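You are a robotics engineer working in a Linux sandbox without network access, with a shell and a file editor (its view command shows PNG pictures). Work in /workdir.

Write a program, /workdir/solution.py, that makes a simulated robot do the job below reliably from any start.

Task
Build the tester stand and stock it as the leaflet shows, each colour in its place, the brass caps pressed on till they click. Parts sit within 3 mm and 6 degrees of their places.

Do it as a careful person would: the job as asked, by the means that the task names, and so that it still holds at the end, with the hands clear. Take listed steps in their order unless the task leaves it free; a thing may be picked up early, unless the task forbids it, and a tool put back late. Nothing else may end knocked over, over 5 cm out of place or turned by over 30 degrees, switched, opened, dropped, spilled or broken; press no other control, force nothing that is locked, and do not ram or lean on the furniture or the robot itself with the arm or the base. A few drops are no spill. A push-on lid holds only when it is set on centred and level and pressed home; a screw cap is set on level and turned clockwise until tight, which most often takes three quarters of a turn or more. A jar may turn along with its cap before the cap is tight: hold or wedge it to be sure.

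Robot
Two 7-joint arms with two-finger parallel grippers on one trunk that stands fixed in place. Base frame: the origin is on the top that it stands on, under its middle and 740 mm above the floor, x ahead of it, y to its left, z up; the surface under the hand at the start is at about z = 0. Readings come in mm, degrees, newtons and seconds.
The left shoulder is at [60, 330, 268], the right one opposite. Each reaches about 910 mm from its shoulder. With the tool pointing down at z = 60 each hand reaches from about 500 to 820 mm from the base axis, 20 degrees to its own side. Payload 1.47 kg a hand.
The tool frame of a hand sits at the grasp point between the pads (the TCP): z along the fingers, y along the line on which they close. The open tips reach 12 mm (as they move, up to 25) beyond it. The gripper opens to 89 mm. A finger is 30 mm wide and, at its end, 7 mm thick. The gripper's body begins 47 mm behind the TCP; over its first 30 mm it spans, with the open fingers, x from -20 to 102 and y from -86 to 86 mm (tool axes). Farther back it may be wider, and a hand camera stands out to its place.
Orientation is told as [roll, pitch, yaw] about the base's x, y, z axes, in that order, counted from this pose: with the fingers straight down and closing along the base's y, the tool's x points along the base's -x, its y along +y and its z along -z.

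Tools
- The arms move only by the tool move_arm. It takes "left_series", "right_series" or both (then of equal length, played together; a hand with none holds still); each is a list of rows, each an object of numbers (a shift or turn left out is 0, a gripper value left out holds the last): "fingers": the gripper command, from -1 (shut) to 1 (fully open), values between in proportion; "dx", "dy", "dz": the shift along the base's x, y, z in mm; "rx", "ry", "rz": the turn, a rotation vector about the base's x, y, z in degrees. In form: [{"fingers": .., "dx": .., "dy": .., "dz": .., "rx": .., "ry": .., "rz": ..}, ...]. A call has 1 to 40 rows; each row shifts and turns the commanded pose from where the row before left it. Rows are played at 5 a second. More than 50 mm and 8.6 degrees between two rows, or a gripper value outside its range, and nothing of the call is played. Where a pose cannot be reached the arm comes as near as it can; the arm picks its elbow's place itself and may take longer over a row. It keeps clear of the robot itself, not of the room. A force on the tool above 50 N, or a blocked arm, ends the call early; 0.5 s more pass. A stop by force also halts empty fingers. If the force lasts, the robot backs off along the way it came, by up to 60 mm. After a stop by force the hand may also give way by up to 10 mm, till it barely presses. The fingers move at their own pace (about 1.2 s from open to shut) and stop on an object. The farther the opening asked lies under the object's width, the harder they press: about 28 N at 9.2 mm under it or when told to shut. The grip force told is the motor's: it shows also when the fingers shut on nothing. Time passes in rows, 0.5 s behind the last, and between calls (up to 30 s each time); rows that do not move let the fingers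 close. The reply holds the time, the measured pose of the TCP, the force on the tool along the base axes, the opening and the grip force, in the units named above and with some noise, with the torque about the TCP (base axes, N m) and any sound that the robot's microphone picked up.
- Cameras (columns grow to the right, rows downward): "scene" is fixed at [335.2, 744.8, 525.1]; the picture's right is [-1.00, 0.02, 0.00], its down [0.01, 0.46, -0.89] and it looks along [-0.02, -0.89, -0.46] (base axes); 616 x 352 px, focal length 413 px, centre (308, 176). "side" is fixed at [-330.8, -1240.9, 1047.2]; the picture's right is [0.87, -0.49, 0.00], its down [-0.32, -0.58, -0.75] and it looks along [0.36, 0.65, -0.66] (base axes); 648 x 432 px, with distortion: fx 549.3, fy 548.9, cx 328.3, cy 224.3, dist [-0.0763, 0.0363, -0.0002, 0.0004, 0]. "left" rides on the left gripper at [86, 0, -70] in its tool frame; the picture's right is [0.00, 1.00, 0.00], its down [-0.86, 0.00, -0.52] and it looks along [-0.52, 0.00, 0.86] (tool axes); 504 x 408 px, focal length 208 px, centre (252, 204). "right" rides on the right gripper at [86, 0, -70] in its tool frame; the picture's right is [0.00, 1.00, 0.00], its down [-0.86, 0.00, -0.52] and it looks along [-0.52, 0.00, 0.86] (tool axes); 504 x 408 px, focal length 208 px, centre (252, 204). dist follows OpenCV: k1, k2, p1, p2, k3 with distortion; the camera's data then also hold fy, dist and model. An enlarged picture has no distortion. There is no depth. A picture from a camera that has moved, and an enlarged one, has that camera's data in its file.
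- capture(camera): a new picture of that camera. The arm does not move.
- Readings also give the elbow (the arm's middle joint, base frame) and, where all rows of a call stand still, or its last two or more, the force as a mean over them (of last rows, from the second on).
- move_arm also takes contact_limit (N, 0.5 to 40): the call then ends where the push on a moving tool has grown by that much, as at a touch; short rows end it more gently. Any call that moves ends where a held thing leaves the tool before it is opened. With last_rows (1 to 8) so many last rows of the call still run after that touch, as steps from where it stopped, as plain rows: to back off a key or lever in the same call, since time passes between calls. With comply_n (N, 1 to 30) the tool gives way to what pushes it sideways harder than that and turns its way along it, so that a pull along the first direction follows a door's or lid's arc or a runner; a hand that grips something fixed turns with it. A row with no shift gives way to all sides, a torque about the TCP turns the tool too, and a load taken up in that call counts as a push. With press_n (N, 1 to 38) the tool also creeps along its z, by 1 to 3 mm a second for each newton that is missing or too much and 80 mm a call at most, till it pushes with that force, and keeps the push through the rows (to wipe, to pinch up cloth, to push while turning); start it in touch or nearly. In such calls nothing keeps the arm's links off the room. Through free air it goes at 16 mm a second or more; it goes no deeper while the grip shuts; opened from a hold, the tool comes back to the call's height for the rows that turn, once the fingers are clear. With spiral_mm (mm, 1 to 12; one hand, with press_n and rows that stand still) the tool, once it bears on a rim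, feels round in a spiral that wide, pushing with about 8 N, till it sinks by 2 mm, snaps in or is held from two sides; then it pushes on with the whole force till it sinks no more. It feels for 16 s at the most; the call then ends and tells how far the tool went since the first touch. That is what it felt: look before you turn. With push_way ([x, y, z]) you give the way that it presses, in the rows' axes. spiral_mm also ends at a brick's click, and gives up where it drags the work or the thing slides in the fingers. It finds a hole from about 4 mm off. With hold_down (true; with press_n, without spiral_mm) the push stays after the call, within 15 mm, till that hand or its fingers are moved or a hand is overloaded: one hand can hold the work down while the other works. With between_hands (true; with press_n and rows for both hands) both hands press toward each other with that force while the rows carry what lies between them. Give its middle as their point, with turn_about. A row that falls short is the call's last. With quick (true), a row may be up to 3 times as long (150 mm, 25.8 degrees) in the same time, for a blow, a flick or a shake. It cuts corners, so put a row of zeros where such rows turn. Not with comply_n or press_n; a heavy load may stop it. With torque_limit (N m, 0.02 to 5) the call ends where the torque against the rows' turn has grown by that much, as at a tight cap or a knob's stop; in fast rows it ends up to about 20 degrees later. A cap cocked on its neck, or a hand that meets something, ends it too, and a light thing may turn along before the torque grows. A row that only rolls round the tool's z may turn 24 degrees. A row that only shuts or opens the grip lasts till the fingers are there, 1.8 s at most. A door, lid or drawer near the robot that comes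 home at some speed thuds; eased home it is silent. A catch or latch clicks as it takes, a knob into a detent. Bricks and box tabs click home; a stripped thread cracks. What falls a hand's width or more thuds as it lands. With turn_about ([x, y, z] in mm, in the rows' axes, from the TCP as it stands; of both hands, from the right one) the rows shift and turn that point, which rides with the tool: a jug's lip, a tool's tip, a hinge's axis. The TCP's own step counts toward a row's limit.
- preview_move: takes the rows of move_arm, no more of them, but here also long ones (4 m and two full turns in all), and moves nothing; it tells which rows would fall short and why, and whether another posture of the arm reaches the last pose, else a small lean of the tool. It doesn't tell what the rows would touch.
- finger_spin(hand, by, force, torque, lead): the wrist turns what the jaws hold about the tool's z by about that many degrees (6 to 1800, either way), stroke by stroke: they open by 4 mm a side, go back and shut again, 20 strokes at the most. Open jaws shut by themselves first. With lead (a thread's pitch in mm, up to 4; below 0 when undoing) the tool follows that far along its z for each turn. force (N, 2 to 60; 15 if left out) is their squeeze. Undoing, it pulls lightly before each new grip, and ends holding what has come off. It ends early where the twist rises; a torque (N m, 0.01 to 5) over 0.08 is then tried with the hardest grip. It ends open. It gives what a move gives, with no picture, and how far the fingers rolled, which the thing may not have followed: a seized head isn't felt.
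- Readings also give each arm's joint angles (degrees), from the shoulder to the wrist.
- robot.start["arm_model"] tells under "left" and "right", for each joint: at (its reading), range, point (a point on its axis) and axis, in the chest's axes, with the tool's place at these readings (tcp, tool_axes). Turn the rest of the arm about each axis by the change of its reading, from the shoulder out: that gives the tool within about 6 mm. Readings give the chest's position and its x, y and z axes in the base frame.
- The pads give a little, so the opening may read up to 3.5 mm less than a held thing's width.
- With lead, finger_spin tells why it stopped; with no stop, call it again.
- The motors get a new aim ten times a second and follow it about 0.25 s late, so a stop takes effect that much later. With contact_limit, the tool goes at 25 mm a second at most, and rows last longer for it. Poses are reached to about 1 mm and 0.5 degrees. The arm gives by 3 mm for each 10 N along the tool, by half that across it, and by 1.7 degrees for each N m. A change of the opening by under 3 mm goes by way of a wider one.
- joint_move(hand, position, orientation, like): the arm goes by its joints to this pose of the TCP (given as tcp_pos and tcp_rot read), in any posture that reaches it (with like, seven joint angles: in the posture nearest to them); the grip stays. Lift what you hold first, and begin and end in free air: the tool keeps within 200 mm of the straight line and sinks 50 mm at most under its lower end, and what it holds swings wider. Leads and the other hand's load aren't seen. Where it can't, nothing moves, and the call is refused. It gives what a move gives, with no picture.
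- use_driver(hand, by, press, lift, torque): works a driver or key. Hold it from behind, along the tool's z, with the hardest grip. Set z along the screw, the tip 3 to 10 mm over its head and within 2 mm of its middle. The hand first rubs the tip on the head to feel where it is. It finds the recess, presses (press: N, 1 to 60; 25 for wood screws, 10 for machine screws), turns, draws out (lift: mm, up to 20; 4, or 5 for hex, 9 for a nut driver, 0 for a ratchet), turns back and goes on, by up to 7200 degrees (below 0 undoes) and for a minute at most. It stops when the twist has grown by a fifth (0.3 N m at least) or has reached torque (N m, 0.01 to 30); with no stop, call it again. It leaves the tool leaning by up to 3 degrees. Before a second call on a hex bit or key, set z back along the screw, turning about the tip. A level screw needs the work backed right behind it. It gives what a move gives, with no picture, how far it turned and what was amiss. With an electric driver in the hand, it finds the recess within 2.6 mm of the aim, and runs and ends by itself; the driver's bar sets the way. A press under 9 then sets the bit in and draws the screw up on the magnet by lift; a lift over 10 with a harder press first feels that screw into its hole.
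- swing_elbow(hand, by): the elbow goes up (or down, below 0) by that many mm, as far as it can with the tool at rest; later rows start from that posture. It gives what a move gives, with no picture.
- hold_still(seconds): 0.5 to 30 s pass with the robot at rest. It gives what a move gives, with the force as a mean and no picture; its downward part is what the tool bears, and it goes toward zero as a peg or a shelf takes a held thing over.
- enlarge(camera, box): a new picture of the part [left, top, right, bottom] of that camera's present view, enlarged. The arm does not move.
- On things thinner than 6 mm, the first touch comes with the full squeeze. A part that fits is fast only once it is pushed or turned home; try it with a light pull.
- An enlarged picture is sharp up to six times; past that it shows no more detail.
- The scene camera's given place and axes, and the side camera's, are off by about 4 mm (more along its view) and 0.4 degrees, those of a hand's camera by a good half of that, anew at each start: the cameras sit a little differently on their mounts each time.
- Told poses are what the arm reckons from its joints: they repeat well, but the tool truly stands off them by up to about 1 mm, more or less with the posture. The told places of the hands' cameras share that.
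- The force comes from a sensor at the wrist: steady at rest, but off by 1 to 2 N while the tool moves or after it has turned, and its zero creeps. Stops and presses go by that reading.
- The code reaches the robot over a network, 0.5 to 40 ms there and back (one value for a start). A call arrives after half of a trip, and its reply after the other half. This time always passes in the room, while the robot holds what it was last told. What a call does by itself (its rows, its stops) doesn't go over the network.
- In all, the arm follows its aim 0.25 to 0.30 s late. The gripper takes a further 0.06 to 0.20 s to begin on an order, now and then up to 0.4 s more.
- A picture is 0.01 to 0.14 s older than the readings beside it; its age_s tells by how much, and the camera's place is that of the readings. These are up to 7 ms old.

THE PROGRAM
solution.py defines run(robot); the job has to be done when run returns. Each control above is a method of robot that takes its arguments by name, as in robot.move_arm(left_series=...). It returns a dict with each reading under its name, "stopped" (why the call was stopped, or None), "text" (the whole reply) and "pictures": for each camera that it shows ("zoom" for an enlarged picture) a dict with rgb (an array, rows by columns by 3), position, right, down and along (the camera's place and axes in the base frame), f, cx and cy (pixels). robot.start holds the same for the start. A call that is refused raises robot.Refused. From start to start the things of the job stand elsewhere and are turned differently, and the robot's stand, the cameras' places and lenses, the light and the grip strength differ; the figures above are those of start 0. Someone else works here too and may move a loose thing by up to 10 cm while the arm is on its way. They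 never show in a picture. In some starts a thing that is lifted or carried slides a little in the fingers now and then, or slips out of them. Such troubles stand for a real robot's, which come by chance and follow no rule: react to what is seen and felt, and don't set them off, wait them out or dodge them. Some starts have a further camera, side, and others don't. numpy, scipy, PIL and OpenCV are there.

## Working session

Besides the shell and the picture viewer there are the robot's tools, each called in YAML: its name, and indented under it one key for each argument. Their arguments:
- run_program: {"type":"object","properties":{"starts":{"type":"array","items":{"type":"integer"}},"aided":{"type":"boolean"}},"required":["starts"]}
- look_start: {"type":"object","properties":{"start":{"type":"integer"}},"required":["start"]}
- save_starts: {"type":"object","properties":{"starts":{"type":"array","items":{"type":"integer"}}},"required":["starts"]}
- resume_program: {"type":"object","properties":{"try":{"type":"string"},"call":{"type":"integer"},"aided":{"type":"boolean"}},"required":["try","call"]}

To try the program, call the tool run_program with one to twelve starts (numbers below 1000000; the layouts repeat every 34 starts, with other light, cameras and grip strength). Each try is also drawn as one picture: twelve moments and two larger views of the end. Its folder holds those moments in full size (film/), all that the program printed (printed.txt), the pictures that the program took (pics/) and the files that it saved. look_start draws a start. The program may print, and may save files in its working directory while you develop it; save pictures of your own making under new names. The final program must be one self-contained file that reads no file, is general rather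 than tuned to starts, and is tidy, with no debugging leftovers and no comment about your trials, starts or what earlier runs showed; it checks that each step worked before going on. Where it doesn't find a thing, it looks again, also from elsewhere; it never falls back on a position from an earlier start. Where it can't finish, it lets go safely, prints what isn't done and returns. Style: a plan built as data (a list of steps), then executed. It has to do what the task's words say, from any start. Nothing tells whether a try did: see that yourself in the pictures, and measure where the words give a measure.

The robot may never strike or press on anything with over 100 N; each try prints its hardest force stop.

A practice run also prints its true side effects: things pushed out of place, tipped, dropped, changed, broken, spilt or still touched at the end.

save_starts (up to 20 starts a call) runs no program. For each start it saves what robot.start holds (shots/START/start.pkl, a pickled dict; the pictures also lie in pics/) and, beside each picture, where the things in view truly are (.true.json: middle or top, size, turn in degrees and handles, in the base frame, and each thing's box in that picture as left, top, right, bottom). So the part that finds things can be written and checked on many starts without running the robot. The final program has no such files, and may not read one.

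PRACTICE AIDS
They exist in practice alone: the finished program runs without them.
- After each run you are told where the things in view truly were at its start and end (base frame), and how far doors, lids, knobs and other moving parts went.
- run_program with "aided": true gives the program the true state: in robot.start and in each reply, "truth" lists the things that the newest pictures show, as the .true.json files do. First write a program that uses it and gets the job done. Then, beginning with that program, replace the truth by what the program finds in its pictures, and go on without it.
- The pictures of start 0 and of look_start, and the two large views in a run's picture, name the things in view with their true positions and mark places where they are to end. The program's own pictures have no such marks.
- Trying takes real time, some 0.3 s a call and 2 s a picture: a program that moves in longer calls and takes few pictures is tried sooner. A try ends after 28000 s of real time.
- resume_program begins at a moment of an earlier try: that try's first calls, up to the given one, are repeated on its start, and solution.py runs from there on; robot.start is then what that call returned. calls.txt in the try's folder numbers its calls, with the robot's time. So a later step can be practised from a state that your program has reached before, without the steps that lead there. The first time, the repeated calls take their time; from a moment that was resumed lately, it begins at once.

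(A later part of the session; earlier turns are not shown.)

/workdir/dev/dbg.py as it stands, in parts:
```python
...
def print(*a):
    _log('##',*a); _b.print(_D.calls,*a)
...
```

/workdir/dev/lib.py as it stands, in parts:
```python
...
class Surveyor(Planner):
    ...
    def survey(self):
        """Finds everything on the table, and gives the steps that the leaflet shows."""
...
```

run_program:
  starts: [40,41,42,43,44,45,46,47,48,49,50,51]
  aided: true

```text
start 40: the program ran to its end; ended at 1153 s after 614 calls; force stops 0; side effects: none; picture: runs/031_start40/film.png
truly, at the start (base frame, mm): tester stand base middle [274.0, -233.0, 13.0], turned -93.0 degrees; shelf cheek middle [240.0, -495.0, 49.0], turned -90.0 degrees; forked post middle [460.0, -495.0, 120.0], turned -90.0 degrees; shelf cheek middle [325.0, -495.0, 49.0], turned -90.0 degrees; forked post middle [460.0, -440.0, 120.0], turned -90.0 degrees; bottle shelf middle [367.0, -616.0, 19.0], turned 6.0 degrees; header sign middle [345.0, -550.0, 35.0], turned 0.0 degrees; purple serum tester middle [233.0, 51.0, 57.0], turned -100.0 degrees; purple cream tester middle [137.0, 196.0, 20.0], turned 65.0 degrees; purple name plate middle [335.0, -437.0, 26.0], turned -90.0 degrees; pink serum tester middle [98.0, 126.0, 48.0], turned -89.0 degrees; pink cream tester middle [121.0, -29.0, 20.0], turned 167.0 degrees; pink name plate middle [225.0, -437.0, 26.0], turned -90.0 degrees; green serum tester middle [416.0, -166.0, 48.0], turned -36.0 degrees; green cream tester middle [302.0, 29.0, 29.0], turned -22.0 degrees; green name plate middle [390.0, -437.0, 26.0], turned -90.0 degrees
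truly, at the end (base frame, mm): tester stand base middle [274.0, -233.0, 13.0], turned -93.0 degrees; shelf cheek middle [292.0, -366.0, 50.0], turned -93.0 degrees; forked post middle [338.0, -346.0, 121.0], turned -94.0 degrees; shelf cheek middle [308.0, -102.0, 50.0], turned -93.0 degrees; forked post middle [350.0, -126.0, 121.0], turned 87.0 degrees; bottle shelf middle [300.0, -234.0, 80.0], turned -93.0 degrees; header sign middle [344.0, -236.0, 192.0], turned -93.0 degrees; purple serum tester middle [306.0, -140.0, 123.0], turned 145.0 degrees; purple cream tester middle [247.0, -138.0, 30.0], turned -119.0 degrees; purple name plate middle [207.0, -135.0, 27.0], turned -93.0 degrees; pink serum tester middle [302.0, -202.0, 123.0], turned -46.0 degrees; pink cream tester middle [243.0, -200.0, 30.0], turned -45.0 degrees; pink name plate middle [204.0, -197.0, 27.0], turned -93.0 degrees; green serum tester middle [299.0, -265.0, 123.0], turned 138.0 degrees; green cream tester middle [240.0, -262.0, 30.0], turned 137.0 degrees; green name plate middle [200.0, -259.0, 27.0], turned -93.0 degrees
165 green serum bottle at +31 mm: the green serum bottle slipped out of the fingers
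398 yellow name plate at +93 mm: the yellow name plate slipped out of the fingers
417 yellow name plate at +93 mm: the yellow name plate slipped out of the fingers
614 The stand is built and stocked.

start 41: the program ran to its end; ended at 1227 s after 655 calls; force stops 0; side effects: none; picture: runs/031_start41/film.png
truly, at the start (base frame, mm): tester stand base middle [219.0, -110.0, 13.0], turned 8.0 degrees; shelf cheek middle [234.0, -394.0, 49.0], turned -91.0 degrees; forked post middle [454.0, -399.0, 120.0], turned -91.0 degrees; shelf cheek middle [319.0, -396.0, 49.0], turned -91.0 degrees; forked post middle [455.0, -344.0, 120.0], turned -91.0 degrees; bottle shelf middle [382.0, -543.0, 19.0], turned -165.0 degrees; header sign middle [338.0, -451.0, 35.0], turned -1.0 degrees; purple serum tester middle [495.0, 190.0, 39.0], turned -91.0 degrees; purple cream tester middle [357.0, 68.0, 29.0], turned 9.0 degrees; purple name plate middle [330.0, -338.0, 26.0], turned -91.0 degrees; pink serum tester middle [378.0, 135.0, 57.0], turned 76.0 degrees; pink cream tester middle [523.0, -121.0, 20.0], turned 49.0 degrees; pink name plate middle [220.0, -335.0, 26.0], turned -91.0 degrees; green serum tester middle [424.0, -18.0, 48.0], turned 121.0 degrees; green cream tester middle [343.0, 344.0, 20.0], turned 110.0 degrees; green name plate middle [385.0, -339.0, 26.0], turned -91.0 degrees
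truly, at the end (base frame, mm): tester stand base middle [219.0, -110.0, 13.0], turned 8.0 degrees; shelf cheek middle [347.0, -67.0, 50.0], turned 8.0 degrees; forked post middle [319.0, -26.0, 121.0], turned -172.0 degrees; shelf cheek middle [85.0, -103.0, 50.0], turned 8.0 degrees; forked post middle [100.0, -56.0, 121.0], turned -172.0 degrees; bottle shelf middle [216.0, -85.0, 80.0], turned 8.0 degrees; header sign middle [210.0, -41.0, 192.0], turned 8.0 degrees; purple serum tester middle [123.0, -98.0, 123.0], turned 56.0 degrees; purple cream tester middle [131.0, -154.0, 30.0], turned -45.0 degrees; purple name plate middle [137.0, -194.0, 27.0], turned -172.0 degrees; pink serum tester middle [185.0, -89.0, 123.0], turned 66.0 degrees; pink cream tester middle [193.0, -146.0, 30.0], turned -30.0 degrees; pink name plate middle [199.0, -186.0, 27.0], turned 8.0 degrees; green serum tester middle [246.0, -81.0, 123.0], turned -120.0 degrees; green cream tester middle [254.0, -138.0, 30.0], turned 129.0 degrees; green name plate middle [260.0, -177.0, 27.0], turned 8.0 degrees
133 purple serum bottle at -93 mm: something is in the way of the purple serum bottle
341 purple name plate at -93 mm: the purple name plate slipped out of the fingers
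655 The stand is built and stocked.

start 42: the program ran to its end; ended at 1106 s after 611 calls; force stops 0; side effects: none; picture: runs/031_start42/film.png
truly, at the start (base frame, mm): tester stand base middle [270.0, 184.0, 13.0], turned -93.0 degrees; shelf cheek middle [240.0, -95.0, 49.0], turned -90.0 degrees; forked post middle [460.0, -95.0, 120.0], turned -90.0 degrees; shelf cheek middle [325.0, -95.0, 49.0], turned -90.0 degrees; forked post middle [460.0, -40.0, 120.0], turned -90.0 degrees; bottle shelf middle [434.0, -328.0, 10.0], turned -16.0 degrees; header sign middle [345.0, -150.0, 35.0], turned 0.0 degrees; purple serum tester middle [223.0, 407.0, 57.0], turned 136.0 degrees; purple cream tester middle [141.0, 555.0, 20.0], turned 37.0 degrees; purple name plate middle [335.0, -37.0, 26.0], turned -90.0 degrees; pink serum tester middle [405.0, 202.0, 48.0], turned -149.0 degrees; pink cream tester middle [378.0, 519.0, 29.0], turned -105.0 degrees; pink name plate middle [225.0, -37.0, 26.0], turned -90.0 degrees; green serum tester middle [472.0, 678.0, 48.0], turned 175.0 degrees; green cream tester middle [237.0, 509.0, 29.0], turned 116.0 degrees; green name plate middle [390.0, -37.0, 26.0], turned -90.0 degrees
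truly, at the end (base frame, mm): tester stand base middle [270.0, 184.0, 13.0], turned -93.0 degrees; shelf cheek middle [289.0, 51.0, 50.0], turned -93.0 degrees; forked post middle [334.0, 70.0, 121.0], turned -94.0 degrees; shelf cheek middle [304.0, 314.0, 50.0], turned -93.0 degrees; forked post middle [347.0, 290.0, 121.0], turned 87.0 degrees; bottle shelf middle [297.0, 183.0, 80.0], turned -93.0 degrees; header sign middle [341.0, 181.0, 192.0], turned -93.0 degrees; purple serum tester middle [303.0, 276.0, 123.0], turned 160.0 degrees; purple cream tester middle [245.0, 279.0, 30.0], turned -82.0 degrees; purple name plate middle [204.0, 281.0, 27.0], turned -93.0 degrees; pink serum tester middle [299.0, 214.0, 123.0], turned -159.0 degrees; pink cream tester middle [240.0, 217.0, 30.0], turned 152.0 degrees; pink name plate middle [201.0, 219.0, 27.0], turned -94.0 degrees; green serum tester middle [296.0, 151.0, 123.0], turned -112.0 degrees; green cream tester middle [237.0, 155.0, 30.0], turned -37.0 degrees; green name plate middle [197.0, 158.0, 27.0], turned -93.0 degrees
216 purple cream jar at -93 mm: the purple cream jar slipped out of the fingers
611 The stand is built and stocked.

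start 43: the program did not end by itself; ended at 199 s after 101 calls; force stops 0; side effects: tester shelf is still touched; picture: runs/031_start43/film.png
truly, at the start (base frame, mm): tester stand base middle [276.0, -108.0, 13.0], turned -90.0 degrees; shelf cheek middle [240.0, -395.0, 49.0], turned -90.0 degrees; forked post middle [460.0, -395.0, 120.0], turned -90.0 degrees; shelf cheek middle [325.0, -395.0, 49.0], turned -90.0 degrees; forked post middle [460.0, -340.0, 120.0], turned -90.0 degrees; bottle shelf middle [311.0, -556.0, 17.0], turned 10.0 degrees; header sign middle [345.0, -450.0, 35.0], turned 0.0 degrees; purple serum tester middle [542.0, -120.0, 48.0], turned -170.0 degrees; purple cream tester middle [276.0, 359.0, 20.0], turned 49.0 degrees; purple name plate middle [335.0, -337.0, 26.0], turned -90.0 degrees; pink serum tester middle [364.0, 369.0, 15.0], turned -175.0 degrees; pink cream tester middle [46.0, 88.0, 20.0], turned -21.0 degrees; pink name plate middle [225.0, -337.0, 26.0], turned -90.0 degrees; green serum tester middle [317.0, 205.0, 57.0], turned -65.0 degrees; green cream tester middle [439.0, 20.0, 20.0], turned -129.0 degrees; green name plate middle [390.0, -337.0, 26.0], turned -90.0 degrees
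truly, at the end (base frame, mm): tester stand base middle [276.0, -108.0, 13.0], turned -90.0 degrees; shelf cheek middle [301.0, -240.0, 50.0], turned 89.0 degrees; forked post middle [460.0, -395.0, 120.0], turned -90.0 degrees; shelf cheek middle [303.0, 24.0, 50.0], turned 90.0 degrees; forked post middle [460.0, -340.0, 120.0], turned -90.0 degrees; bottle shelf middle [312.0, -555.0, 148.0], turned 10.0 degrees; header sign middle [345.0, -450.0, 35.0], turned 0.0 degrees; purple serum tester middle [542.0, -120.0, 48.0], turned -170.0 degrees; purple cream tester middle [276.0, 359.0, 20.0], turned 49.0 degrees; purple name plate middle [335.0, -337.0, 26.0], turned -90.0 degrees; pink serum tester middle [364.0, 369.0, 15.0], turned -175.0 degrees; pink cream tester middle [46.0, 88.0, 20.0], turned -21.0 degrees; pink name plate middle [225.0, -337.0, 26.0], turned -90.0 degrees; green serum tester middle [317.0, 205.0, 57.0], turned -65.0 degrees; green cream tester middle [439.0, 20.0, 20.0], turned -129.0 degrees; green name plate middle [390.0, -337.0, 26.0], turned -90.0 degrees

start 44: the program ran to its end; ended at 1209 s after 631 calls; force stops 0; side effects: none; picture: runs/031_start44/film.png
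truly, at the start (base frame, mm): tester stand base middle [280.0, -120.0, 13.0], turned -90.0 degrees; shelf cheek middle [249.0, -395.0, 49.0], turned -92.0 degrees; forked post middle [469.0, -401.0, 120.0], turned -92.0 degrees; shelf cheek middle [334.0, -397.0, 49.0], turned -92.0 degrees; forked post middle [470.0, -346.0, 120.0], turned -92.0 degrees; bottle shelf middle [441.0, -578.0, 17.0], turned -144.0 degrees; header sign middle [352.0, -453.0, 35.0], turned -2.0 degrees; purple serum tester middle [146.0, 35.0, 48.0], turned 159.0 degrees; purple cream tester middle [209.0, 131.0, 29.0], turned 26.0 degrees; purple name plate middle [345.0, -339.0, 26.0], turned -92.0 degrees; pink serum tester middle [406.0, 352.0, 48.0], turned -70.0 degrees; pink cream tester middle [434.0, 22.0, 20.0], turned 178.0 degrees; pink name plate middle [235.0, -337.0, 26.0], turned -92.0 degrees; green serum tester middle [417.0, -179.0, 48.0], turned 24.0 degrees; green cream tester middle [363.0, 280.0, 29.0], turned -173.0 degrees; green name plate middle [400.0, -341.0, 26.0], turned -92.0 degrees
truly, at the end (base frame, mm): tester stand base middle [280.0, -120.0, 13.0], turned -90.0 degrees; shelf cheek middle [307.0, -252.0, 50.0], turned -90.0 degrees; forked post middle [350.0, -230.0, 121.0], turned -90.0 degrees; shelf cheek middle [306.0, 12.0, 50.0], turned -90.0 degrees; forked post middle [350.0, -10.0, 121.0], turned 90.0 degrees; bottle shelf middle [307.0, -120.0, 80.0], turned -90.0 degrees; header sign middle [351.0, -120.0, 192.0], turned -90.0 degrees; purple serum tester middle [307.0, -27.0, 123.0], turned 37.0 degrees; purple cream tester middle [248.0, -27.0, 30.0], turned -123.0 degrees; purple name plate middle [208.0, -27.0, 27.0], turned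 90.0 degrees; pink serum tester middle [307.0, -89.0, 123.0], turned 155.0 degrees; pink cream tester middle [248.0, -89.0, 30.0], turned -24.0 degrees; pink name plate middle [208.0, -88.0, 27.0], turned 90.0 degrees; green serum tester middle [307.0, -152.0, 123.0], turned 29.0 degrees; green cream tester middle [249.0, -151.0, 30.0], turned -3.0 degrees; green name plate middle [208.0, -150.0, 27.0], turned -90.0 degrees
631 The stand is built and stocked.

start 45: the program ran to its end; ended at 1496 s after 727 calls; force stops 0; side effects: none; picture: runs/031_start45/film.png
truly, at the start (base frame, mm): tester stand base middle [506.0, -273.0, 13.0], turned -9.0 degrees; shelf cheek middle [237.0, -498.0, 49.0], turned -89.0 degrees; forked post middle [457.0, -494.0, 120.0], turned -89.0 degrees; shelf cheek middle [322.0, -497.0, 49.0], turned -89.0 degrees; forked post middle [456.0, -439.0, 120.0], turned -89.0 degrees; bottle shelf middle [240.0, -691.0, 15.0], turned -28.0 degrees; header sign middle [343.0, -551.0, 35.0], turned 1.0 degrees; purple serum tester middle [396.0, 86.0, 57.0], turned 14.0 degrees; purple cream tester middle [148.0, 81.0, 20.0], turned -19.0 degrees; purple name plate middle [331.0, -439.0, 26.0], turned -89.0 degrees; pink serum tester middle [485.0, 171.0, 43.0], turned -24.0 degrees; pink cream tester middle [154.0, -131.0, 20.0], turned -139.0 degrees; pink name plate middle [221.0, -441.0, 26.0], turned -89.0 degrees; green serum tester middle [249.0, 138.0, 57.0], turned -123.0 degrees; green cream tester middle [364.0, 140.0, 29.0], turned 12.0 degrees; green name plate middle [386.0, -437.0, 26.0], turned -89.0 degrees
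truly, at the end (base frame, mm): tester stand base middle [506.0, -273.0, 13.0], turned -9.0 degrees; shelf cheek middle [641.0, -268.0, 50.0], turned 171.0 degrees; forked post middle [626.0, -221.0, 121.0], turned -9.0 degrees; shelf cheek middle [380.0, -227.0, 50.0], turned -9.0 degrees; forked post middle [409.0, -187.0, 121.0], turned -9.0 degrees; bottle shelf middle [511.0, -248.0, 80.0], turned 171.0 degrees; header sign middle [517.0, -204.0, 192.0], turned 171.0 degrees; purple serum tester middle [420.0, -233.0, 123.0], turned -26.0 degrees; purple cream tester middle [409.0, -291.0, 30.0], turned -113.0 degrees; purple name plate middle [403.0, -330.0, 27.0], turned -9.0 degrees; pink serum tester middle [481.0, -243.0, 123.0], turned -69.0 degrees; pink cream tester middle [471.0, -300.0, 30.0], turned 77.0 degrees; pink name plate middle [465.0, -340.0, 27.0], turned -9.0 degrees; green serum tester middle [542.0, -253.0, 123.0], turned 95.0 degrees; green cream tester middle [532.0, -310.0, 30.0], turned -76.0 degrees; green name plate middle [526.0, -349.0, 27.0], turned -9.0 degrees
106 shelf at +0 mm: the shelf is not where it was
178 pink serum bottle at -31 mm: something is in the way of the pink serum bottle
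194 pink serum bottle at -31 mm: something is in the way of the pink serum bottle
210 pink serum bottle at -31 mm: something is in the way of the pink serum bottle
317 pink serum bottle at -31 mm: the base is not where it was
727 The stand is built and stocked.

start 46: the program ran to its end; ended at 1477 s after 793 calls; force stops 0; side effects: none; picture: runs/031_start46/film.png
truly, at the start (base frame, mm): tester stand base middle [237.0, -28.0, 13.0], turned 139.0 degrees; shelf cheek middle [240.0, -295.0, 49.0], turned -90.0 degrees; forked post middle [460.0, -295.0, 120.0], turned -90.0 degrees; shelf cheek middle [325.0, -295.0, 49.0], turned -90.0 degrees; forked post middle [460.0, -240.0, 120.0], turned -90.0 degrees; bottle shelf middle [285.0, -482.0, 15.0], turned -168.0 degrees; header sign middle [345.0, -350.0, 35.0], turned 0.0 degrees; purple serum tester middle [398.0, 466.0, 48.0], turned 31.0 degrees; purple cream tester middle [208.0, 349.0, 29.0], turned -116.0 degrees; purple name plate middle [335.0, -237.0, 26.0], turned -90.0 degrees; pink serum tester middle [315.0, 279.0, 57.0], turned 172.0 degrees; pink cream tester middle [273.0, 177.0, 29.0], turned 161.0 degrees; pink name plate middle [225.0, -237.0, 26.0], turned -90.0 degrees; green serum tester middle [538.0, -19.0, 48.0], turned 112.0 degrees; green cream tester middle [282.0, 461.0, 20.0], turned -45.0 degrees; green name plate middle [390.0, -237.0, 26.0], turned -90.0 degrees
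truly, at the end (base frame, mm): tester stand base middle [237.0, -28.0, 13.0], turned 139.0 degrees; shelf cheek middle [121.0, 39.0, 50.0], turned 139.0 degrees; forked post middle [275.0, -153.0, 121.0], turned -41.0 degrees; shelf cheek middle [320.0, -134.0, 50.0], turned -41.0 degrees; forked post middle [108.0, -9.0, 121.0], turned 140.0 degrees; bottle shelf middle [220.0, -48.0, 80.0], turned -41.0 degrees; header sign middle [191.0, -80.0, 192.0], turned -41.0 degrees; purple serum tester middle [291.0, -109.0, 123.0], turned 174.0 degrees; purple cream tester middle [328.0, -64.0, 30.0], turned -52.0 degrees; purple name plate middle [355.0, -34.0, 27.0], turned 139.0 degrees; pink serum tester middle [244.0, -68.0, 123.0], turned -14.0 degrees; pink cream tester middle [282.0, -24.0, 30.0], turned 154.0 degrees; pink name plate middle [308.0, 6.0, 27.0], turned -41.0 degrees; green serum tester middle [197.0, -28.0, 123.0], turned -58.0 degrees; green cream tester middle [234.0, 17.0, 30.0], turned 35.0 degrees; green name plate middle [261.0, 46.0, 27.0], turned 139.0 degrees
502 brass cap at +110 mm: the brass cap has moved
508 brass cap at +110 mm: something is in the way of the brass cap
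552 brass cap at +110 mm: something is in the way of the brass cap
619 brass cap at +110 mm: something is in the way of the brass cap
691 brass cap at +110 mm: something is in the way of the brass cap
708 brass cap at +110 mm: something is in the way of the brass cap
793 The stand is built and stocked.

start 47: the program ran to its end; ended at 1056 s after 551 calls; force stops 0; side effects: none; picture: runs/031_start47/film.png
truly, at the start (base frame, mm): tester stand base middle [280.0, -120.0, 13.0], turned -90.0 degrees; shelf cheek middle [240.0, -395.0, 49.0], turned -90.0 degrees; forked post middle [460.0, -395.0, 120.0], turned -90.0 degrees; shelf cheek middle [325.0, -395.0, 49.0], turned -90.0 degrees; forked post middle [460.0, -340.0, 120.0], turned -90.0 degrees; bottle shelf middle [222.0, -618.0, 10.0], turned 167.0 degrees; header sign middle [345.0, -450.0, 35.0], turned 0.0 degrees; purple serum tester middle [448.0, -35.0, 48.0], turned -140.0 degrees; purple cream tester middle [271.0, 315.0, 25.0], turned -169.0 degrees; purple name plate middle [335.0, -337.0, 26.0], turned -90.0 degrees; pink serum tester middle [360.0, 281.0, 57.0], turned -26.0 degrees; pink cream tester middle [381.0, 355.0, 20.0], turned -22.0 degrees; pink name plate middle [225.0, -337.0, 26.0], turned -90.0 degrees; green serum tester middle [237.0, 199.0, 57.0], turned -26.0 degrees; green cream tester middle [131.0, 125.0, 20.0], turned 148.0 degrees; green name plate middle [390.0, -337.0, 26.0], turned -90.0 degrees
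truly, at the end (base frame, mm): tester stand base middle [280.0, -120.0, 13.0], turned -90.0 degrees; shelf cheek middle [306.0, -252.0, 50.0], turned 90.0 degrees; forked post middle [350.0, -10.0, 121.0], turned 90.0 degrees; shelf cheek middle [306.0, 12.0, 50.0], turned -90.0 degrees; forked post middle [350.0, -230.0, 121.0], turned -90.0 degrees; bottle shelf middle [307.0, -119.0, 80.0], turned -90.0 degrees; header sign middle [350.0, -120.0, 192.0], turned 90.0 degrees; purple serum tester middle [307.0, -26.0, 123.0], turned 140.0 degrees; purple cream tester middle [248.0, -27.0, 30.0], turned 36.0 degrees; purple name plate middle [208.0, -27.0, 27.0], turned 90.0 degrees; pink serum tester middle [307.0, -88.0, 123.0], turned -55.0 degrees; pink cream tester middle [248.0, -90.0, 30.0], turned 88.0 degrees; pink name plate middle [208.0, -89.0, 27.0], turned 90.0 degrees; green serum tester middle [307.0, -150.0, 123.0], turned -38.0 degrees; green cream tester middle [248.0, -151.0, 30.0], turned 16.0 degrees; green name plate middle [208.0, -151.0, 27.0], turned -90.0 degrees
551 The stand is built and stocked.

start 48: the program ran to its end; ended at 1059 s after 552 calls; force stops 0; side effects: none; picture: runs/031_start48/film.png
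truly, at the start (base frame, mm): tester stand base middle [265.0, -124.0, 13.0], turned -92.0 degrees; shelf cheek middle [240.0, -395.0, 49.0], turned -90.0 degrees; forked post middle [460.0, -395.0, 120.0], turned -90.0 degrees; shelf cheek middle [325.0, -395.0, 49.0], turned -90.0 degrees; forked post middle [460.0, -340.0, 120.0], turned -90.0 degrees; bottle shelf middle [406.0, -556.0, 17.0], turned 172.0 degrees; header sign middle [345.0, -450.0, 35.0], turned 0.0 degrees; purple serum tester middle [362.0, 354.0, 48.0], turned -124.0 degrees; purple cream tester middle [412.0, 175.0, 29.0], turned -117.0 degrees; purple name plate middle [335.0, -337.0, 26.0], turned -90.0 degrees; pink serum tester middle [353.0, 252.0, 57.0], turned -122.0 degrees; pink cream tester middle [333.0, 127.0, 29.0], turned -97.0 degrees; pink name plate middle [225.0, -337.0, 26.0], turned -90.0 degrees; green serum tester middle [119.0, 209.0, 48.0], turned -31.0 degrees; green cream tester middle [249.0, 367.0, 20.0], turned -136.0 degrees; green name plate middle [390.0, -337.0, 26.0], turned -90.0 degrees
truly, at the end (base frame, mm): tester stand base middle [265.0, -124.0, 13.0], turned -92.0 degrees; shelf cheek middle [286.0, -257.0, 50.0], turned 88.0 degrees; forked post middle [340.0, -17.0, 121.0], turned 88.0 degrees; shelf cheek middle [297.0, 7.0, 50.0], turned 88.0 degrees; forked post middle [330.0, -236.0, 121.0], turned 88.0 degrees; bottle shelf middle [292.0, -125.0, 80.0], turned 88.0 degrees; header sign middle [335.0, -127.0, 192.0], turned -93.0 degrees; purple serum tester middle [296.0, -33.0, 123.0], turned -130.0 degrees; purple cream tester middle [237.0, -30.0, 30.0], turned -71.0 degrees; purple name plate middle [197.0, -28.0, 27.0], turned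 88.0 degrees; pink serum tester middle [293.0, -95.0, 123.0], turned -37.0 degrees; pink cream tester middle [234.0, -92.0, 30.0], turned 85.0 degrees; pink name plate middle [195.0, -90.0, 27.0], turned 88.0 degrees; green serum tester middle [291.0, -157.0, 123.0], turned 32.0 degrees; green cream tester middle [232.0, -154.0, 30.0], turned 19.0 degrees; green name plate middle [192.0, -152.0, 27.0], turned -92.0 degrees
552 The stand is built and stocked.

start 49: the program ran to its end; ended at 966 s after 538 calls; force stops 0; side effects: none; picture: runs/031_start49/film.png
truly, at the start (base frame, mm): tester stand base middle [280.0, -20.0, 13.0], turned -90.0 degrees; shelf cheek middle [240.0, -295.0, 49.0], turned -90.0 degrees; forked post middle [460.0, -295.0, 120.0], turned -90.0 degrees; shelf cheek middle [325.0, -295.0, 49.0], turned -90.0 degrees; forked post middle [460.0, -240.0, 120.0], turned -90.0 degrees; bottle shelf middle [420.0, -447.0, 19.0], turned -160.0 degrees; header sign middle [345.0, -350.0, 35.0], turned 0.0 degrees; purple serum tester middle [117.0, 95.0, 48.0], turned 15.0 degrees; purple cream tester middle [327.0, 355.0, 29.0], turned -110.0 degrees; purple name plate middle [335.0, -237.0, 26.0], turned -90.0 degrees; pink serum tester middle [410.0, 247.0, 57.0], turned 117.0 degrees; pink cream tester middle [146.0, 274.0, 20.0], turned -89.0 degrees; pink name plate middle [225.0, -237.0, 26.0], turned -90.0 degrees; green serum tester middle [425.0, -31.0, 48.0], turned 133.0 degrees; green cream tester middle [318.0, 226.0, 29.0], turned -124.0 degrees; green name plate middle [390.0, -237.0, 26.0], turned -90.0 degrees
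truly, at the end (base frame, mm): tester stand base middle [280.0, -20.0, 13.0], turned -90.0 degrees; shelf cheek middle [306.0, -152.0, 50.0], turned -90.0 degrees; forked post middle [350.0, 90.0, 121.0], turned -90.0 degrees; shelf cheek middle [306.0, 112.0, 50.0], turned 90.0 degrees; forked post middle [350.0, -130.0, 121.0], turned -90.0 degrees; bottle shelf middle [307.0, -19.0, 80.0], turned 90.0 degrees; header sign middle [350.0, -20.0, 192.0], turned 90.0 degrees; purple serum tester middle [307.0, 74.0, 123.0], turned -111.0 degrees; purple cream tester middle [248.0, 73.0, 30.0], turned -95.0 degrees; purple name plate middle [208.0, 73.0, 27.0], turned -90.0 degrees; pink serum tester middle [307.0, 12.0, 123.0], turned -1.0 degrees; pink cream tester middle [248.0, 11.0, 30.0], turned 133.0 degrees; pink name plate middle [208.0, 11.0, 27.0], turned 90.0 degrees; green serum tester middle [307.0, -50.0, 123.0], turned -68.0 degrees; green cream tester middle [248.0, -51.0, 30.0], turned 61.0 degrees; green name plate middle [208.0, -51.0, 27.0], turned -90.0 degrees
538 The stand is built and stocked.

start 50: the program ran to its end; ended at 1151 s after 591 calls; force stops 0; side effects: none; picture: runs/031_start50/film.png
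truly, at the start (base frame, mm): tester stand base middle [276.0, -86.0, 13.0], turned -90.0 degrees; shelf cheek middle [240.0, -345.0, 49.0], turned -90.0 degrees; forked post middle [460.0, -345.0, 120.0], turned -90.0 degrees; shelf cheek middle [325.0, -345.0, 49.0], turned -90.0 degrees; forked post middle [460.0, -290.0, 120.0], turned -90.0 degrees; bottle shelf middle [288.0, -453.0, 19.0], turned -178.0 degrees; header sign middle [345.0, -400.0, 35.0], turned 0.0 degrees; purple serum tester middle [130.0, 113.0, 48.0], turned -82.0 degrees; purple cream tester middle [157.0, 283.0, 20.0], turned 36.0 degrees; purple name plate middle [335.0, -287.0, 26.0], turned -90.0 degrees; pink serum tester middle [209.0, 155.0, 57.0], turned -134.0 degrees; pink cream tester middle [294.0, 471.0, 20.0], turned 12.0 degrees; pink name plate middle [225.0, -287.0, 26.0], turned -90.0 degrees; green serum tester middle [427.0, -183.0, 48.0], turned 148.0 degrees; green cream tester middle [108.0, 51.0, 20.0], turned -164.0 degrees; green name plate middle [390.0, -287.0, 26.0], turned -90.0 degrees
truly, at the end (base frame, mm): tester stand base middle [276.0, -86.0, 13.0], turned -90.0 degrees; shelf cheek middle [302.0, -218.0, 50.0], turned -90.0 degrees; forked post middle [346.0, -196.0, 121.0], turned -89.0 degrees; shelf cheek middle [302.0, 46.0, 50.0], turned -90.0 degrees; forked post middle [346.0, 24.0, 121.0], turned 91.0 degrees; bottle shelf middle [302.0, -86.0, 80.0], turned 90.0 degrees; header sign middle [346.0, -85.0, 192.0], turned -90.0 degrees; purple serum tester middle [303.0, 7.0, 123.0], turned 130.0 degrees; purple cream tester middle [243.0, 7.0, 30.0], turned -109.0 degrees; purple name plate middle [204.0, 7.0, 27.0], turned -90.0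 degrees; pink serum tester middle [303.0, -55.0, 123.0], turned -36.0 degrees; pink cream tester middle [244.0, -56.0, 30.0], turned -116.0 degrees; pink name plate middle [203.0, -55.0, 27.0], turned 90.0 degrees; green serum tester middle [303.0, -117.0, 123.0], turned 28.0 degrees; green cream tester middle [243.0, -117.0, 30.0], turned 41.0 degrees; green name plate middle [204.0, -117.0, 27.0], turned -90.0 degrees
545 brass cap at +110 mm: something is in the way of the brass cap
591 The stand is built and stocked.

start 51: the program ran to its end; ended at 1146 s after 586 calls; force stops 0; side effects: none; picture: runs/031_start51/film.png
truly, at the start (base frame, mm): tester stand base middle [433.0, -158.0, 13.0], turned -177.0 degrees; shelf cheek middle [256.0, -404.0, 49.0], turned -87.0 degrees; forked post middle [476.0, -393.0, 120.0], turned -87.0 degrees; shelf cheek middle [341.0, -399.0, 49.0], turned -87.0 degrees; forked post middle [473.0, -338.0, 120.0], turned -87.0 degrees; bottle shelf middle [416.0, -553.0, 18.0], turned -161.0 degrees; header sign middle [363.0, -453.0, 35.0], turned 3.0 degrees; purple serum tester middle [302.0, 10.0, 48.0], turned 180.0 degrees; purple cream tester middle [433.0, 261.0, 29.0], turned -128.0 degrees; purple name plate middle [348.0, -341.0, 26.0], turned -87.0 degrees; pink serum tester middle [141.0, 140.0, 48.0], turned 74.0 degrees; pink cream tester middle [9.0, -101.0, 20.0], turned -13.0 degrees; pink name plate middle [238.0, -346.0, 26.0], turned -87.0 degrees; green serum tester middle [127.0, -2.0, 48.0], turned -5.0 degrees; green cream tester middle [439.0, 52.0, 25.0], turned 157.0 degrees; green name plate middle [403.0, -338.0, 26.0], turned -87.0 degrees
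truly, at the end (base frame, mm): tester stand base middle [433.0, -158.0, 13.0], turned -177.0 degrees; shelf cheek middle [303.0, -191.0, 50.0], turned 3.0 degrees; forked post middle [327.0, -234.0, 121.0], turned -177.0 degrees; shelf cheek middle [566.0, -176.0, 50.0], turned 3.0 degrees; forked post middle [547.0, -221.0, 121.0], turned 3.0 degrees; bottle shelf middle [435.0, -184.0, 80.0], turned 3.0 degrees; header sign middle [437.0, -227.0, 192.0], turned -177.0 degrees; purple serum tester middle [528.0, -179.0, 123.0], turned 141.0 degrees; purple cream tester middle [524.0, -121.0, 30.0], turned 122.0 degrees; purple name plate middle [522.0, -80.0, 27.0], turned -177.0 degrees; pink serum tester middle [467.0, -183.0, 123.0], turned -61.0 degrees; pink cream tester middle [463.0, -124.0, 30.0], turned 104.0 degrees; pink name plate middle [460.0, -84.0, 27.0], turned 4.0 degrees; green serum tester middle [404.0, -186.0, 123.0], turned 157.0 degrees; green cream tester middle [400.0, -128.0, 30.0], turned 128.0 degrees; green name plate middle [398.0, -87.0, 27.0], turned -177.0 degrees
147 pink serum bottle at -31 mm: out of the right arm's reach
288 green cream jar at +31 mm: the green cream jar is not where it was
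586 The stand is built and stocked.
```

```bash
cd /workdir; cat /tmp/t19.out | cut -c1-220 | tail -30; for d in runs/031_*; do echo "== $d"; grep -E "##|EXAMINED|DRAG|HANDOVER|SURVEYED|END|Trace" $d/log.txt | cut -c1-170; done
```

```text
025_start19 61s missing [] pinned 9 | brass cap [100, 234, 7] t0 75/92 | brass cap [417, 347, 16] t0 71/96
== runs/031_start40
  42  101 SURVEYED [] pinned 9 base [ 273.7 -232.8   13.1] -93.4
 165  283 ## green serum bottle at +31 mm: the green serum bottle slipped out of the fingers
 176  307 EXAMINED green serum bottle ([425.0, -88.0, 16.0], 90)
 398  782 ## yellow name plate at +93 mm: the yellow name plate slipped out of the fingers
 409  804 EXAMINED yellow name plate ([280.0, -438.0, 26.0], 0)
 417  825 ## yellow name plate at +93 mm: the yellow name plate slipped out of the fingers
 429  846 EXAMINED yellow name plate ([280.0, -438.0, 26.0], 0)
 614 1154 ## The stand is built and stocked.
 614 1154 END real 2158 cpu 180
== runs/031_start41
  43  104 SURVEYED [] pinned 9 base [ 218.8 -110.2   13. ] 7.8
 127  235 EXAMINED purple serum bottle ([495.0, 190.0, 39.0], 54)
 133  259 ## purple serum bottle at -93 mm: something is in the way of the purple serum bottle
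 144  278 EXAMINED purple serum bottle ([495.0, 190.0, 38.0], 55)
 341  667 ## purple name plate at -93 mm: the purple name plate slipped out of the fingers
 352  691 EXAMINED purple name plate ([327.0, -330.0, 31.0], 20)
 655 1227 ## The stand is built and stocked.
 655 1227 END real 2297 cpu 190
== runs/031_start42
  42  105 SURVEYED [] pinned 9 base [270.1 183.9  13.4] -93.4
 216  421 ## purple cream jar at -93 mm: the purple cream jar slipped out of the fingers
 611 1106 ## The stand is built and stocked.
 611 1106 END real 2264 cpu 187
== runs/031_start43
  42  100 SURVEYED [] pinned 9 base [ 275.9 -108.4   13.1] -90.4
== runs/031_start44
  43   99 SURVEYED [] pinned 9 base [ 280.  -119.9   13.2] -90.0
 300  538 EXAMINED pink cream jar ([434.0, 22.0, 20.0], 90)
 360  691 EXAMINED yellow cream jar ([484.0, 284.0, 20.0], 90)
 631 1209 ## The stand is built and stocked.
 631 1209 END real 2295 cpu 184
== runs/031_start45
  42  103 SURVEYED [] pinned 9 base [ 506.5 -273.5   13.2] -9.1
 100  190 EXAMINED shelf ([240.0, -692.0, 16.0], 13)
 106  224 ## shelf at +0 mm: the shelf is not where it was
 119  250 EXAMINED shelf ([207.0, -738.0, 10.0], 0)
 172  358 EXAMINED pink serum bottle ([485.0, 171.0, 43.0], 46)
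 178  400 ## pink serum bottle at -31 mm: something is in the way of the pink serum bottle
 189  423 EXAMINED pink serum bottle ([489.0, 170.0, 40.0], 51)
 194  464 ## pink serum bottle at -31 mm: something is in the way of the pink serum bottle
 205  487 EXAMINED pink serum bottle ([491.0, 169.0, 38.0], 56)
 210  525 ## pink serum bottle at -31 mm: something is in the way of the pink serum bottle
 284  701 EXAMINED pink serum bottle ([492.0, 169.0, 37.0], 58)
 284  701 DRAG pink serum bottle [492. 169.  37.] 0.4 [ 0. 40.  0.]
 306  782 EXAMINED pink serum bottle ([491.0, 189.0, 33.0], 64)
 317  820 ## pink serum bottle at -31 mm: the base is not where it was
 727 1496 ## The stand is built and stocked.
 727 1496 END real 2615 cpu 294
== runs/031_start46
  43  101 SURVEYED [] pinned 9 base [237.5 -27.6  13.2] 139.1
 502  914 ## brass cap at +110 mm: the brass cap has moved
 508  923 ## brass cap at +110 mm: something is in the way of the brass cap
 549  982 EXAMINED brass cap ([111.0, 232.0, 7.0], 0)
 552  990 ## brass cap at +110 mm: something is in the way of the brass cap
 616 1101 EXAMINED brass cap ([111.0, 232.0, 7.0], 0)
 619 1108 ## brass cap at +110 mm: something is in the way of the brass cap
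 658 1168 EXAMINED brass cap ([111.0, 232.0, 7.0], 0)
 658 1168 DRAG brass cap [111. 232.   7.] 1.7 [ -0. -40.   0.]
 686 1244 EXAMINED brass cap ([109.0, 228.0, 6.0], 0)
 691 1256 ## brass cap at +110 mm: something is in the way of the brass cap
 704 1300 EXAMINED brass cap ([109.0, 228.0, 8.0], 5)
 708 1308 ## brass cap at +110 mm: something is in the way of the brass cap
 744 1392 EXAMINED brass cap ([109.0, 228.0, 6.0], 0)
 793 1477 ## The stand is built and stocked.
 793 1477 END real 2522 cpu 289
== runs/031_start47
  42  101 SURVEYED [] pinned 9 base [ 280.2 -119.9   13.1] -89.9
 225  417 EXAMINED purple cream jar ([270.0, 316.0, 26.0], 21)
 551 1056 ## The stand is built and stocked.
 551 1056 END real 2097 cpu 187
== runs/031_start48
  42  100 SURVEYED [] pinned 9 base [ 265.3 -123.9   13.4] -92.3
 288  547 EXAMINED yellow cream jar ([418.0, 43.0, 25.0], 17)
 495  956 EXAMINED brass cap ([201.0, 57.0, 14.0], 30)
 552 1059 ## The stand is built and stocked.
 552 1059 END real 2115 cpu 187
== runs/031_start49
  44  102 SURVEYED [] pinned 9 base [280.2 -19.9  13. ] -90.0
 538  966 ## The stand is built and stocked.
 538  966 END real 1889 cpu 131
== runs/031_start50
  43  100 SURVEYED [] pinned 9 base [275.2 -85.8  13.2] -89.9
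 470  906 EXAMINED brass cap ([307.0, 103.0, 12.0], 35)
 478  930 EXAMINED brass cap ([456.0, 313.0, 12.0], 90)
 545 1064 ## brass cap at +110 mm: something is in the way of the brass cap
 557 1085 EXAMINED brass cap ([459.0, -114.0, 12.0], 90)
 591 1151 ## The stand is built and stocked.
 591 1151 END real 2255 cpu 189
== runs/031_start51
  41   98 SURVEYED [] pinned 9 base [ 432.6 -158.    13.2] -176.7
 147  256 ## pink serum bottle at -31 mm: out of the right arm's reach
 283  518 EXAMINED green cream jar ([438.0, 52.0, 25.0], 21)
 288  554 ## green cream jar at +31 mm: the green cream jar is not where it was
 299  584 EXAMINED green cream jar ([352.0, 31.0, 20.0], 90)
 522 1032 EXAMINED brass cap ([216.0, 51.0, 12.0], 26)
 586 1146 ## The stand is built and stocked.
 586 1146 END real 2084 cpu 175
```

```bash
cd /workdir && tail -8 runs/031_start43/log.txt | cut -c1-200; echo; tail -5 runs/031_start43/calls.txt | cut -c1-200; ls runs/031_start43; cat runs/031_start43/printed.txt | tail; free -m; cat /sys/fs/cgroup/memory.max /sys/fs/cgroup/memory.peak /sys/fs/cgroup/memory.events 2>/dev/null; dmesg 2>/dev/null | tail -5; ps aux | grep t19 | head; cat /tmp/t19.out
```

```text
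  98  192   fit shelf [98] 84/90 n188 LOOSE [-0.2  1.1 -0.3  0.8 -0.   0.1] 
  98  192   fit shelf [98] 55/90 n182 STANDING [ 0.2 -0.7  0.2  0.1 -0.3 -0.1] 
  98  192   fit shelf [96, 98] 64/96 n473 STILL [ 0.  -0.4  0.   0.1  0.1  0.1] 
  98  192   fit shelf [96, 98] 66/96 n472 LOOSE [ 0.  -0.1  0.1  2.4  0.4  0.1] 
  98  192   fit shelf [96, 98] 47/96 n473 STANDING [ 0.2 -1.5 -0.8  0.1 -0.2 -0. ] 
  99  194   play r 8 [ -0.2   0.6 -22.2   0.2  -0.    0.1] w66.1 F [-0.2 -0.1  0.4] err [ 0.3  0.3  0.  -0.3  0.3 -0.1] moved [  0.4   0.4 -22.6] 
 100  196   play r 1 [0. 0. 0. 0. 0. 0.] w50.0 F [-0.4 -0.3  1.2] err [ 0.1  0.1  0.1  0.1  0.2 -0.2] moved [-0.2 -0.2  0.1] 
 101  199   play r 8 [  0.   0. 130.   0.   0.   0.] w50.0 F [ 0.3 -0.2 -1.5] err [-0.1  0.2  0.4  0.   0.2 -0.3] moved [ -0.2   0.1 130.3] 

96 191.9 s move_arm
97 191.9 s enlarge
98 194.5 s move_arm
99 196.4 s move_arm
100 198.6 s move_arm
calls.txt
film
film.png
log.txt
pics
printed.txt
solution.py
               total        used        free      shared  buff/cache   available
Mem:            3984         372        3575          13         278        3612
Swap:              0           0           0
agent    26081  0.0  0.0   4320  2652 ?        S    13:24   0:00 grep t19
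025_start19 61s missing [] pinned 9 | brass cap [100, 234, 7] t0 75/92 | brass cap [417, 347, 16] t0 71/96
```

```bash
cd /workdir/dev && cat t19.py; python3 -c "
from PIL import Image; import glob
for f in sorted(glob.glob('../runs/031_start49/pics/*.png'))[:14]: print(f[-16:], Image.open(f).size)"; /usr/bin/time -v python3 t19.py 025_start11 2>&1 | grep -E "Maximum res|025_|Elapsed"; /usr/bin/time -v python3 -c "import lib" 2>&1 | grep -E "Maximum res"
```

```text
from replay import *
import time
class Rb:
    def __init__(s): pass
def survey(run):
    R=Run(run); ks=sorted(R.L)[:8]
    b=Surveyor.__new__(Surveyor)
    old=Finder.__init__
    def init(self,robot):
        self.arms={h:Arm(h) for h in HANDS}; self.keep_out=[]; self.random=np.random.default_rng(int(os.environ.get('SEED',0)))
    Finder.__init__=init; Surveyor.__init__(b,None); Finder.__init__=old
    views=[]
    for n in ks:
        R.L[n]['load']=None; R.L[n]['mount']=np.eye(4); views.append(R.view(n,b))
    for arm in b.arms.values(): arm.cast=colour_cast([v.rgb for v in views if v.arm is arm])
    sc={}; os_=b.search
    def search(th,v):
        f=os_(th,v); sc[th]=f; return f
    b.search=search
    t=time.time()
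    for count in (1,4):
        b.find(b.things[:count],views); b.calibrate([b.base,b.rack,b.board],views)
    b.find(b.parts,views)
    print(run,'%.0fs'%(time.time()-t),'missing',[str(t) for t in b.missing()],'pinned',sum(bool(t.socket) for t in b.parts),
      *['| %s %s t%d %d/%d'%(str(th)[:9],th.middle().round().astype(int).tolist(),angle(th.pose[:3,2],UP),100*sc[th].edges,100*sc[th].paint) for th in b.parts if th.pose is not None and (th.kind is CAP or not th.upright() or merit(sc[th])<0.7)],flush=True)
    return b,views
import os
if __name__=='__main__':
    for r in sys.argv[1:]:
        try: survey(r)
        except Exception as e: print(r,'ERR',repr(e))
ics/000_left.png (504, 408)
cs/000_right.png (504, 408)
cs/000_scene.png (616, 352)
ics/000_side.png (648, 432)
ics/001_left.png (504, 408)
cs/002_right.png (504, 408)
ics/008_zoom.png (504, 408)
ics/012_zoom.png (504, 408)
ics/015_zoom.png (504, 408)
ics/017_zoom.png (504, 408)
ics/022_zoom.png (504, 408)
ics/026_zoom.png (504, 408)
ics/029_zoom.png (504, 408)
ics/031_zoom.png (504, 408)
```

```bash
cd /workdir/dev && cat > t20.py <<'E'
import resource
def rss(): return resource.getrusage(resource.RUSAGE_SELF).ru_maxrss//1024
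from t19 import *
print('import',rss())
b,views=survey(sys.argv[1])
print('peak',rss(),'maps MB',sum(sum(np.asarray(m).nbytes for m in v.maps.values()) for v in views)/1e6,[list(v.maps) for v in views[:1]])
E
python3 t20.py 025_start11; python3 -c "
import resource,numpy; print(resource.getrusage(0).ru_maxrss//1024)
import cv2; print(resource.getrusage(0).ru_maxrss//1024)
from scipy.spatial.transform import Rotation; print(resource.getrusage(0).ru_maxrss//1024)
from scipy.sparse.csgraph import dijkstra;print(resource.getrusage(0).ru_maxrss//1024)
import lib;print(resource.getrusage(0).ru_maxrss//1024)"
```

```text
import 84
025_start11 113s missing [] pinned 9 | shelf [239, -691, 16] t13 73/95 | pink seru [485, 172, 42] t45 56/92 | yellow se [217, 268, 48] t0 44/46 | brass cap [233, -6, 15] t0 67/93 | brass cap [159, 196, 6] t0 68/88
peak 479 maps MB 178.397184 [['blinds', 'hsv', 'wood', 'smooth', 1, 2, 'green', 4, 'purple', 'pink', 'yellow', 'brown', 'dark', 'brass']]
27
42
77
82
96
```

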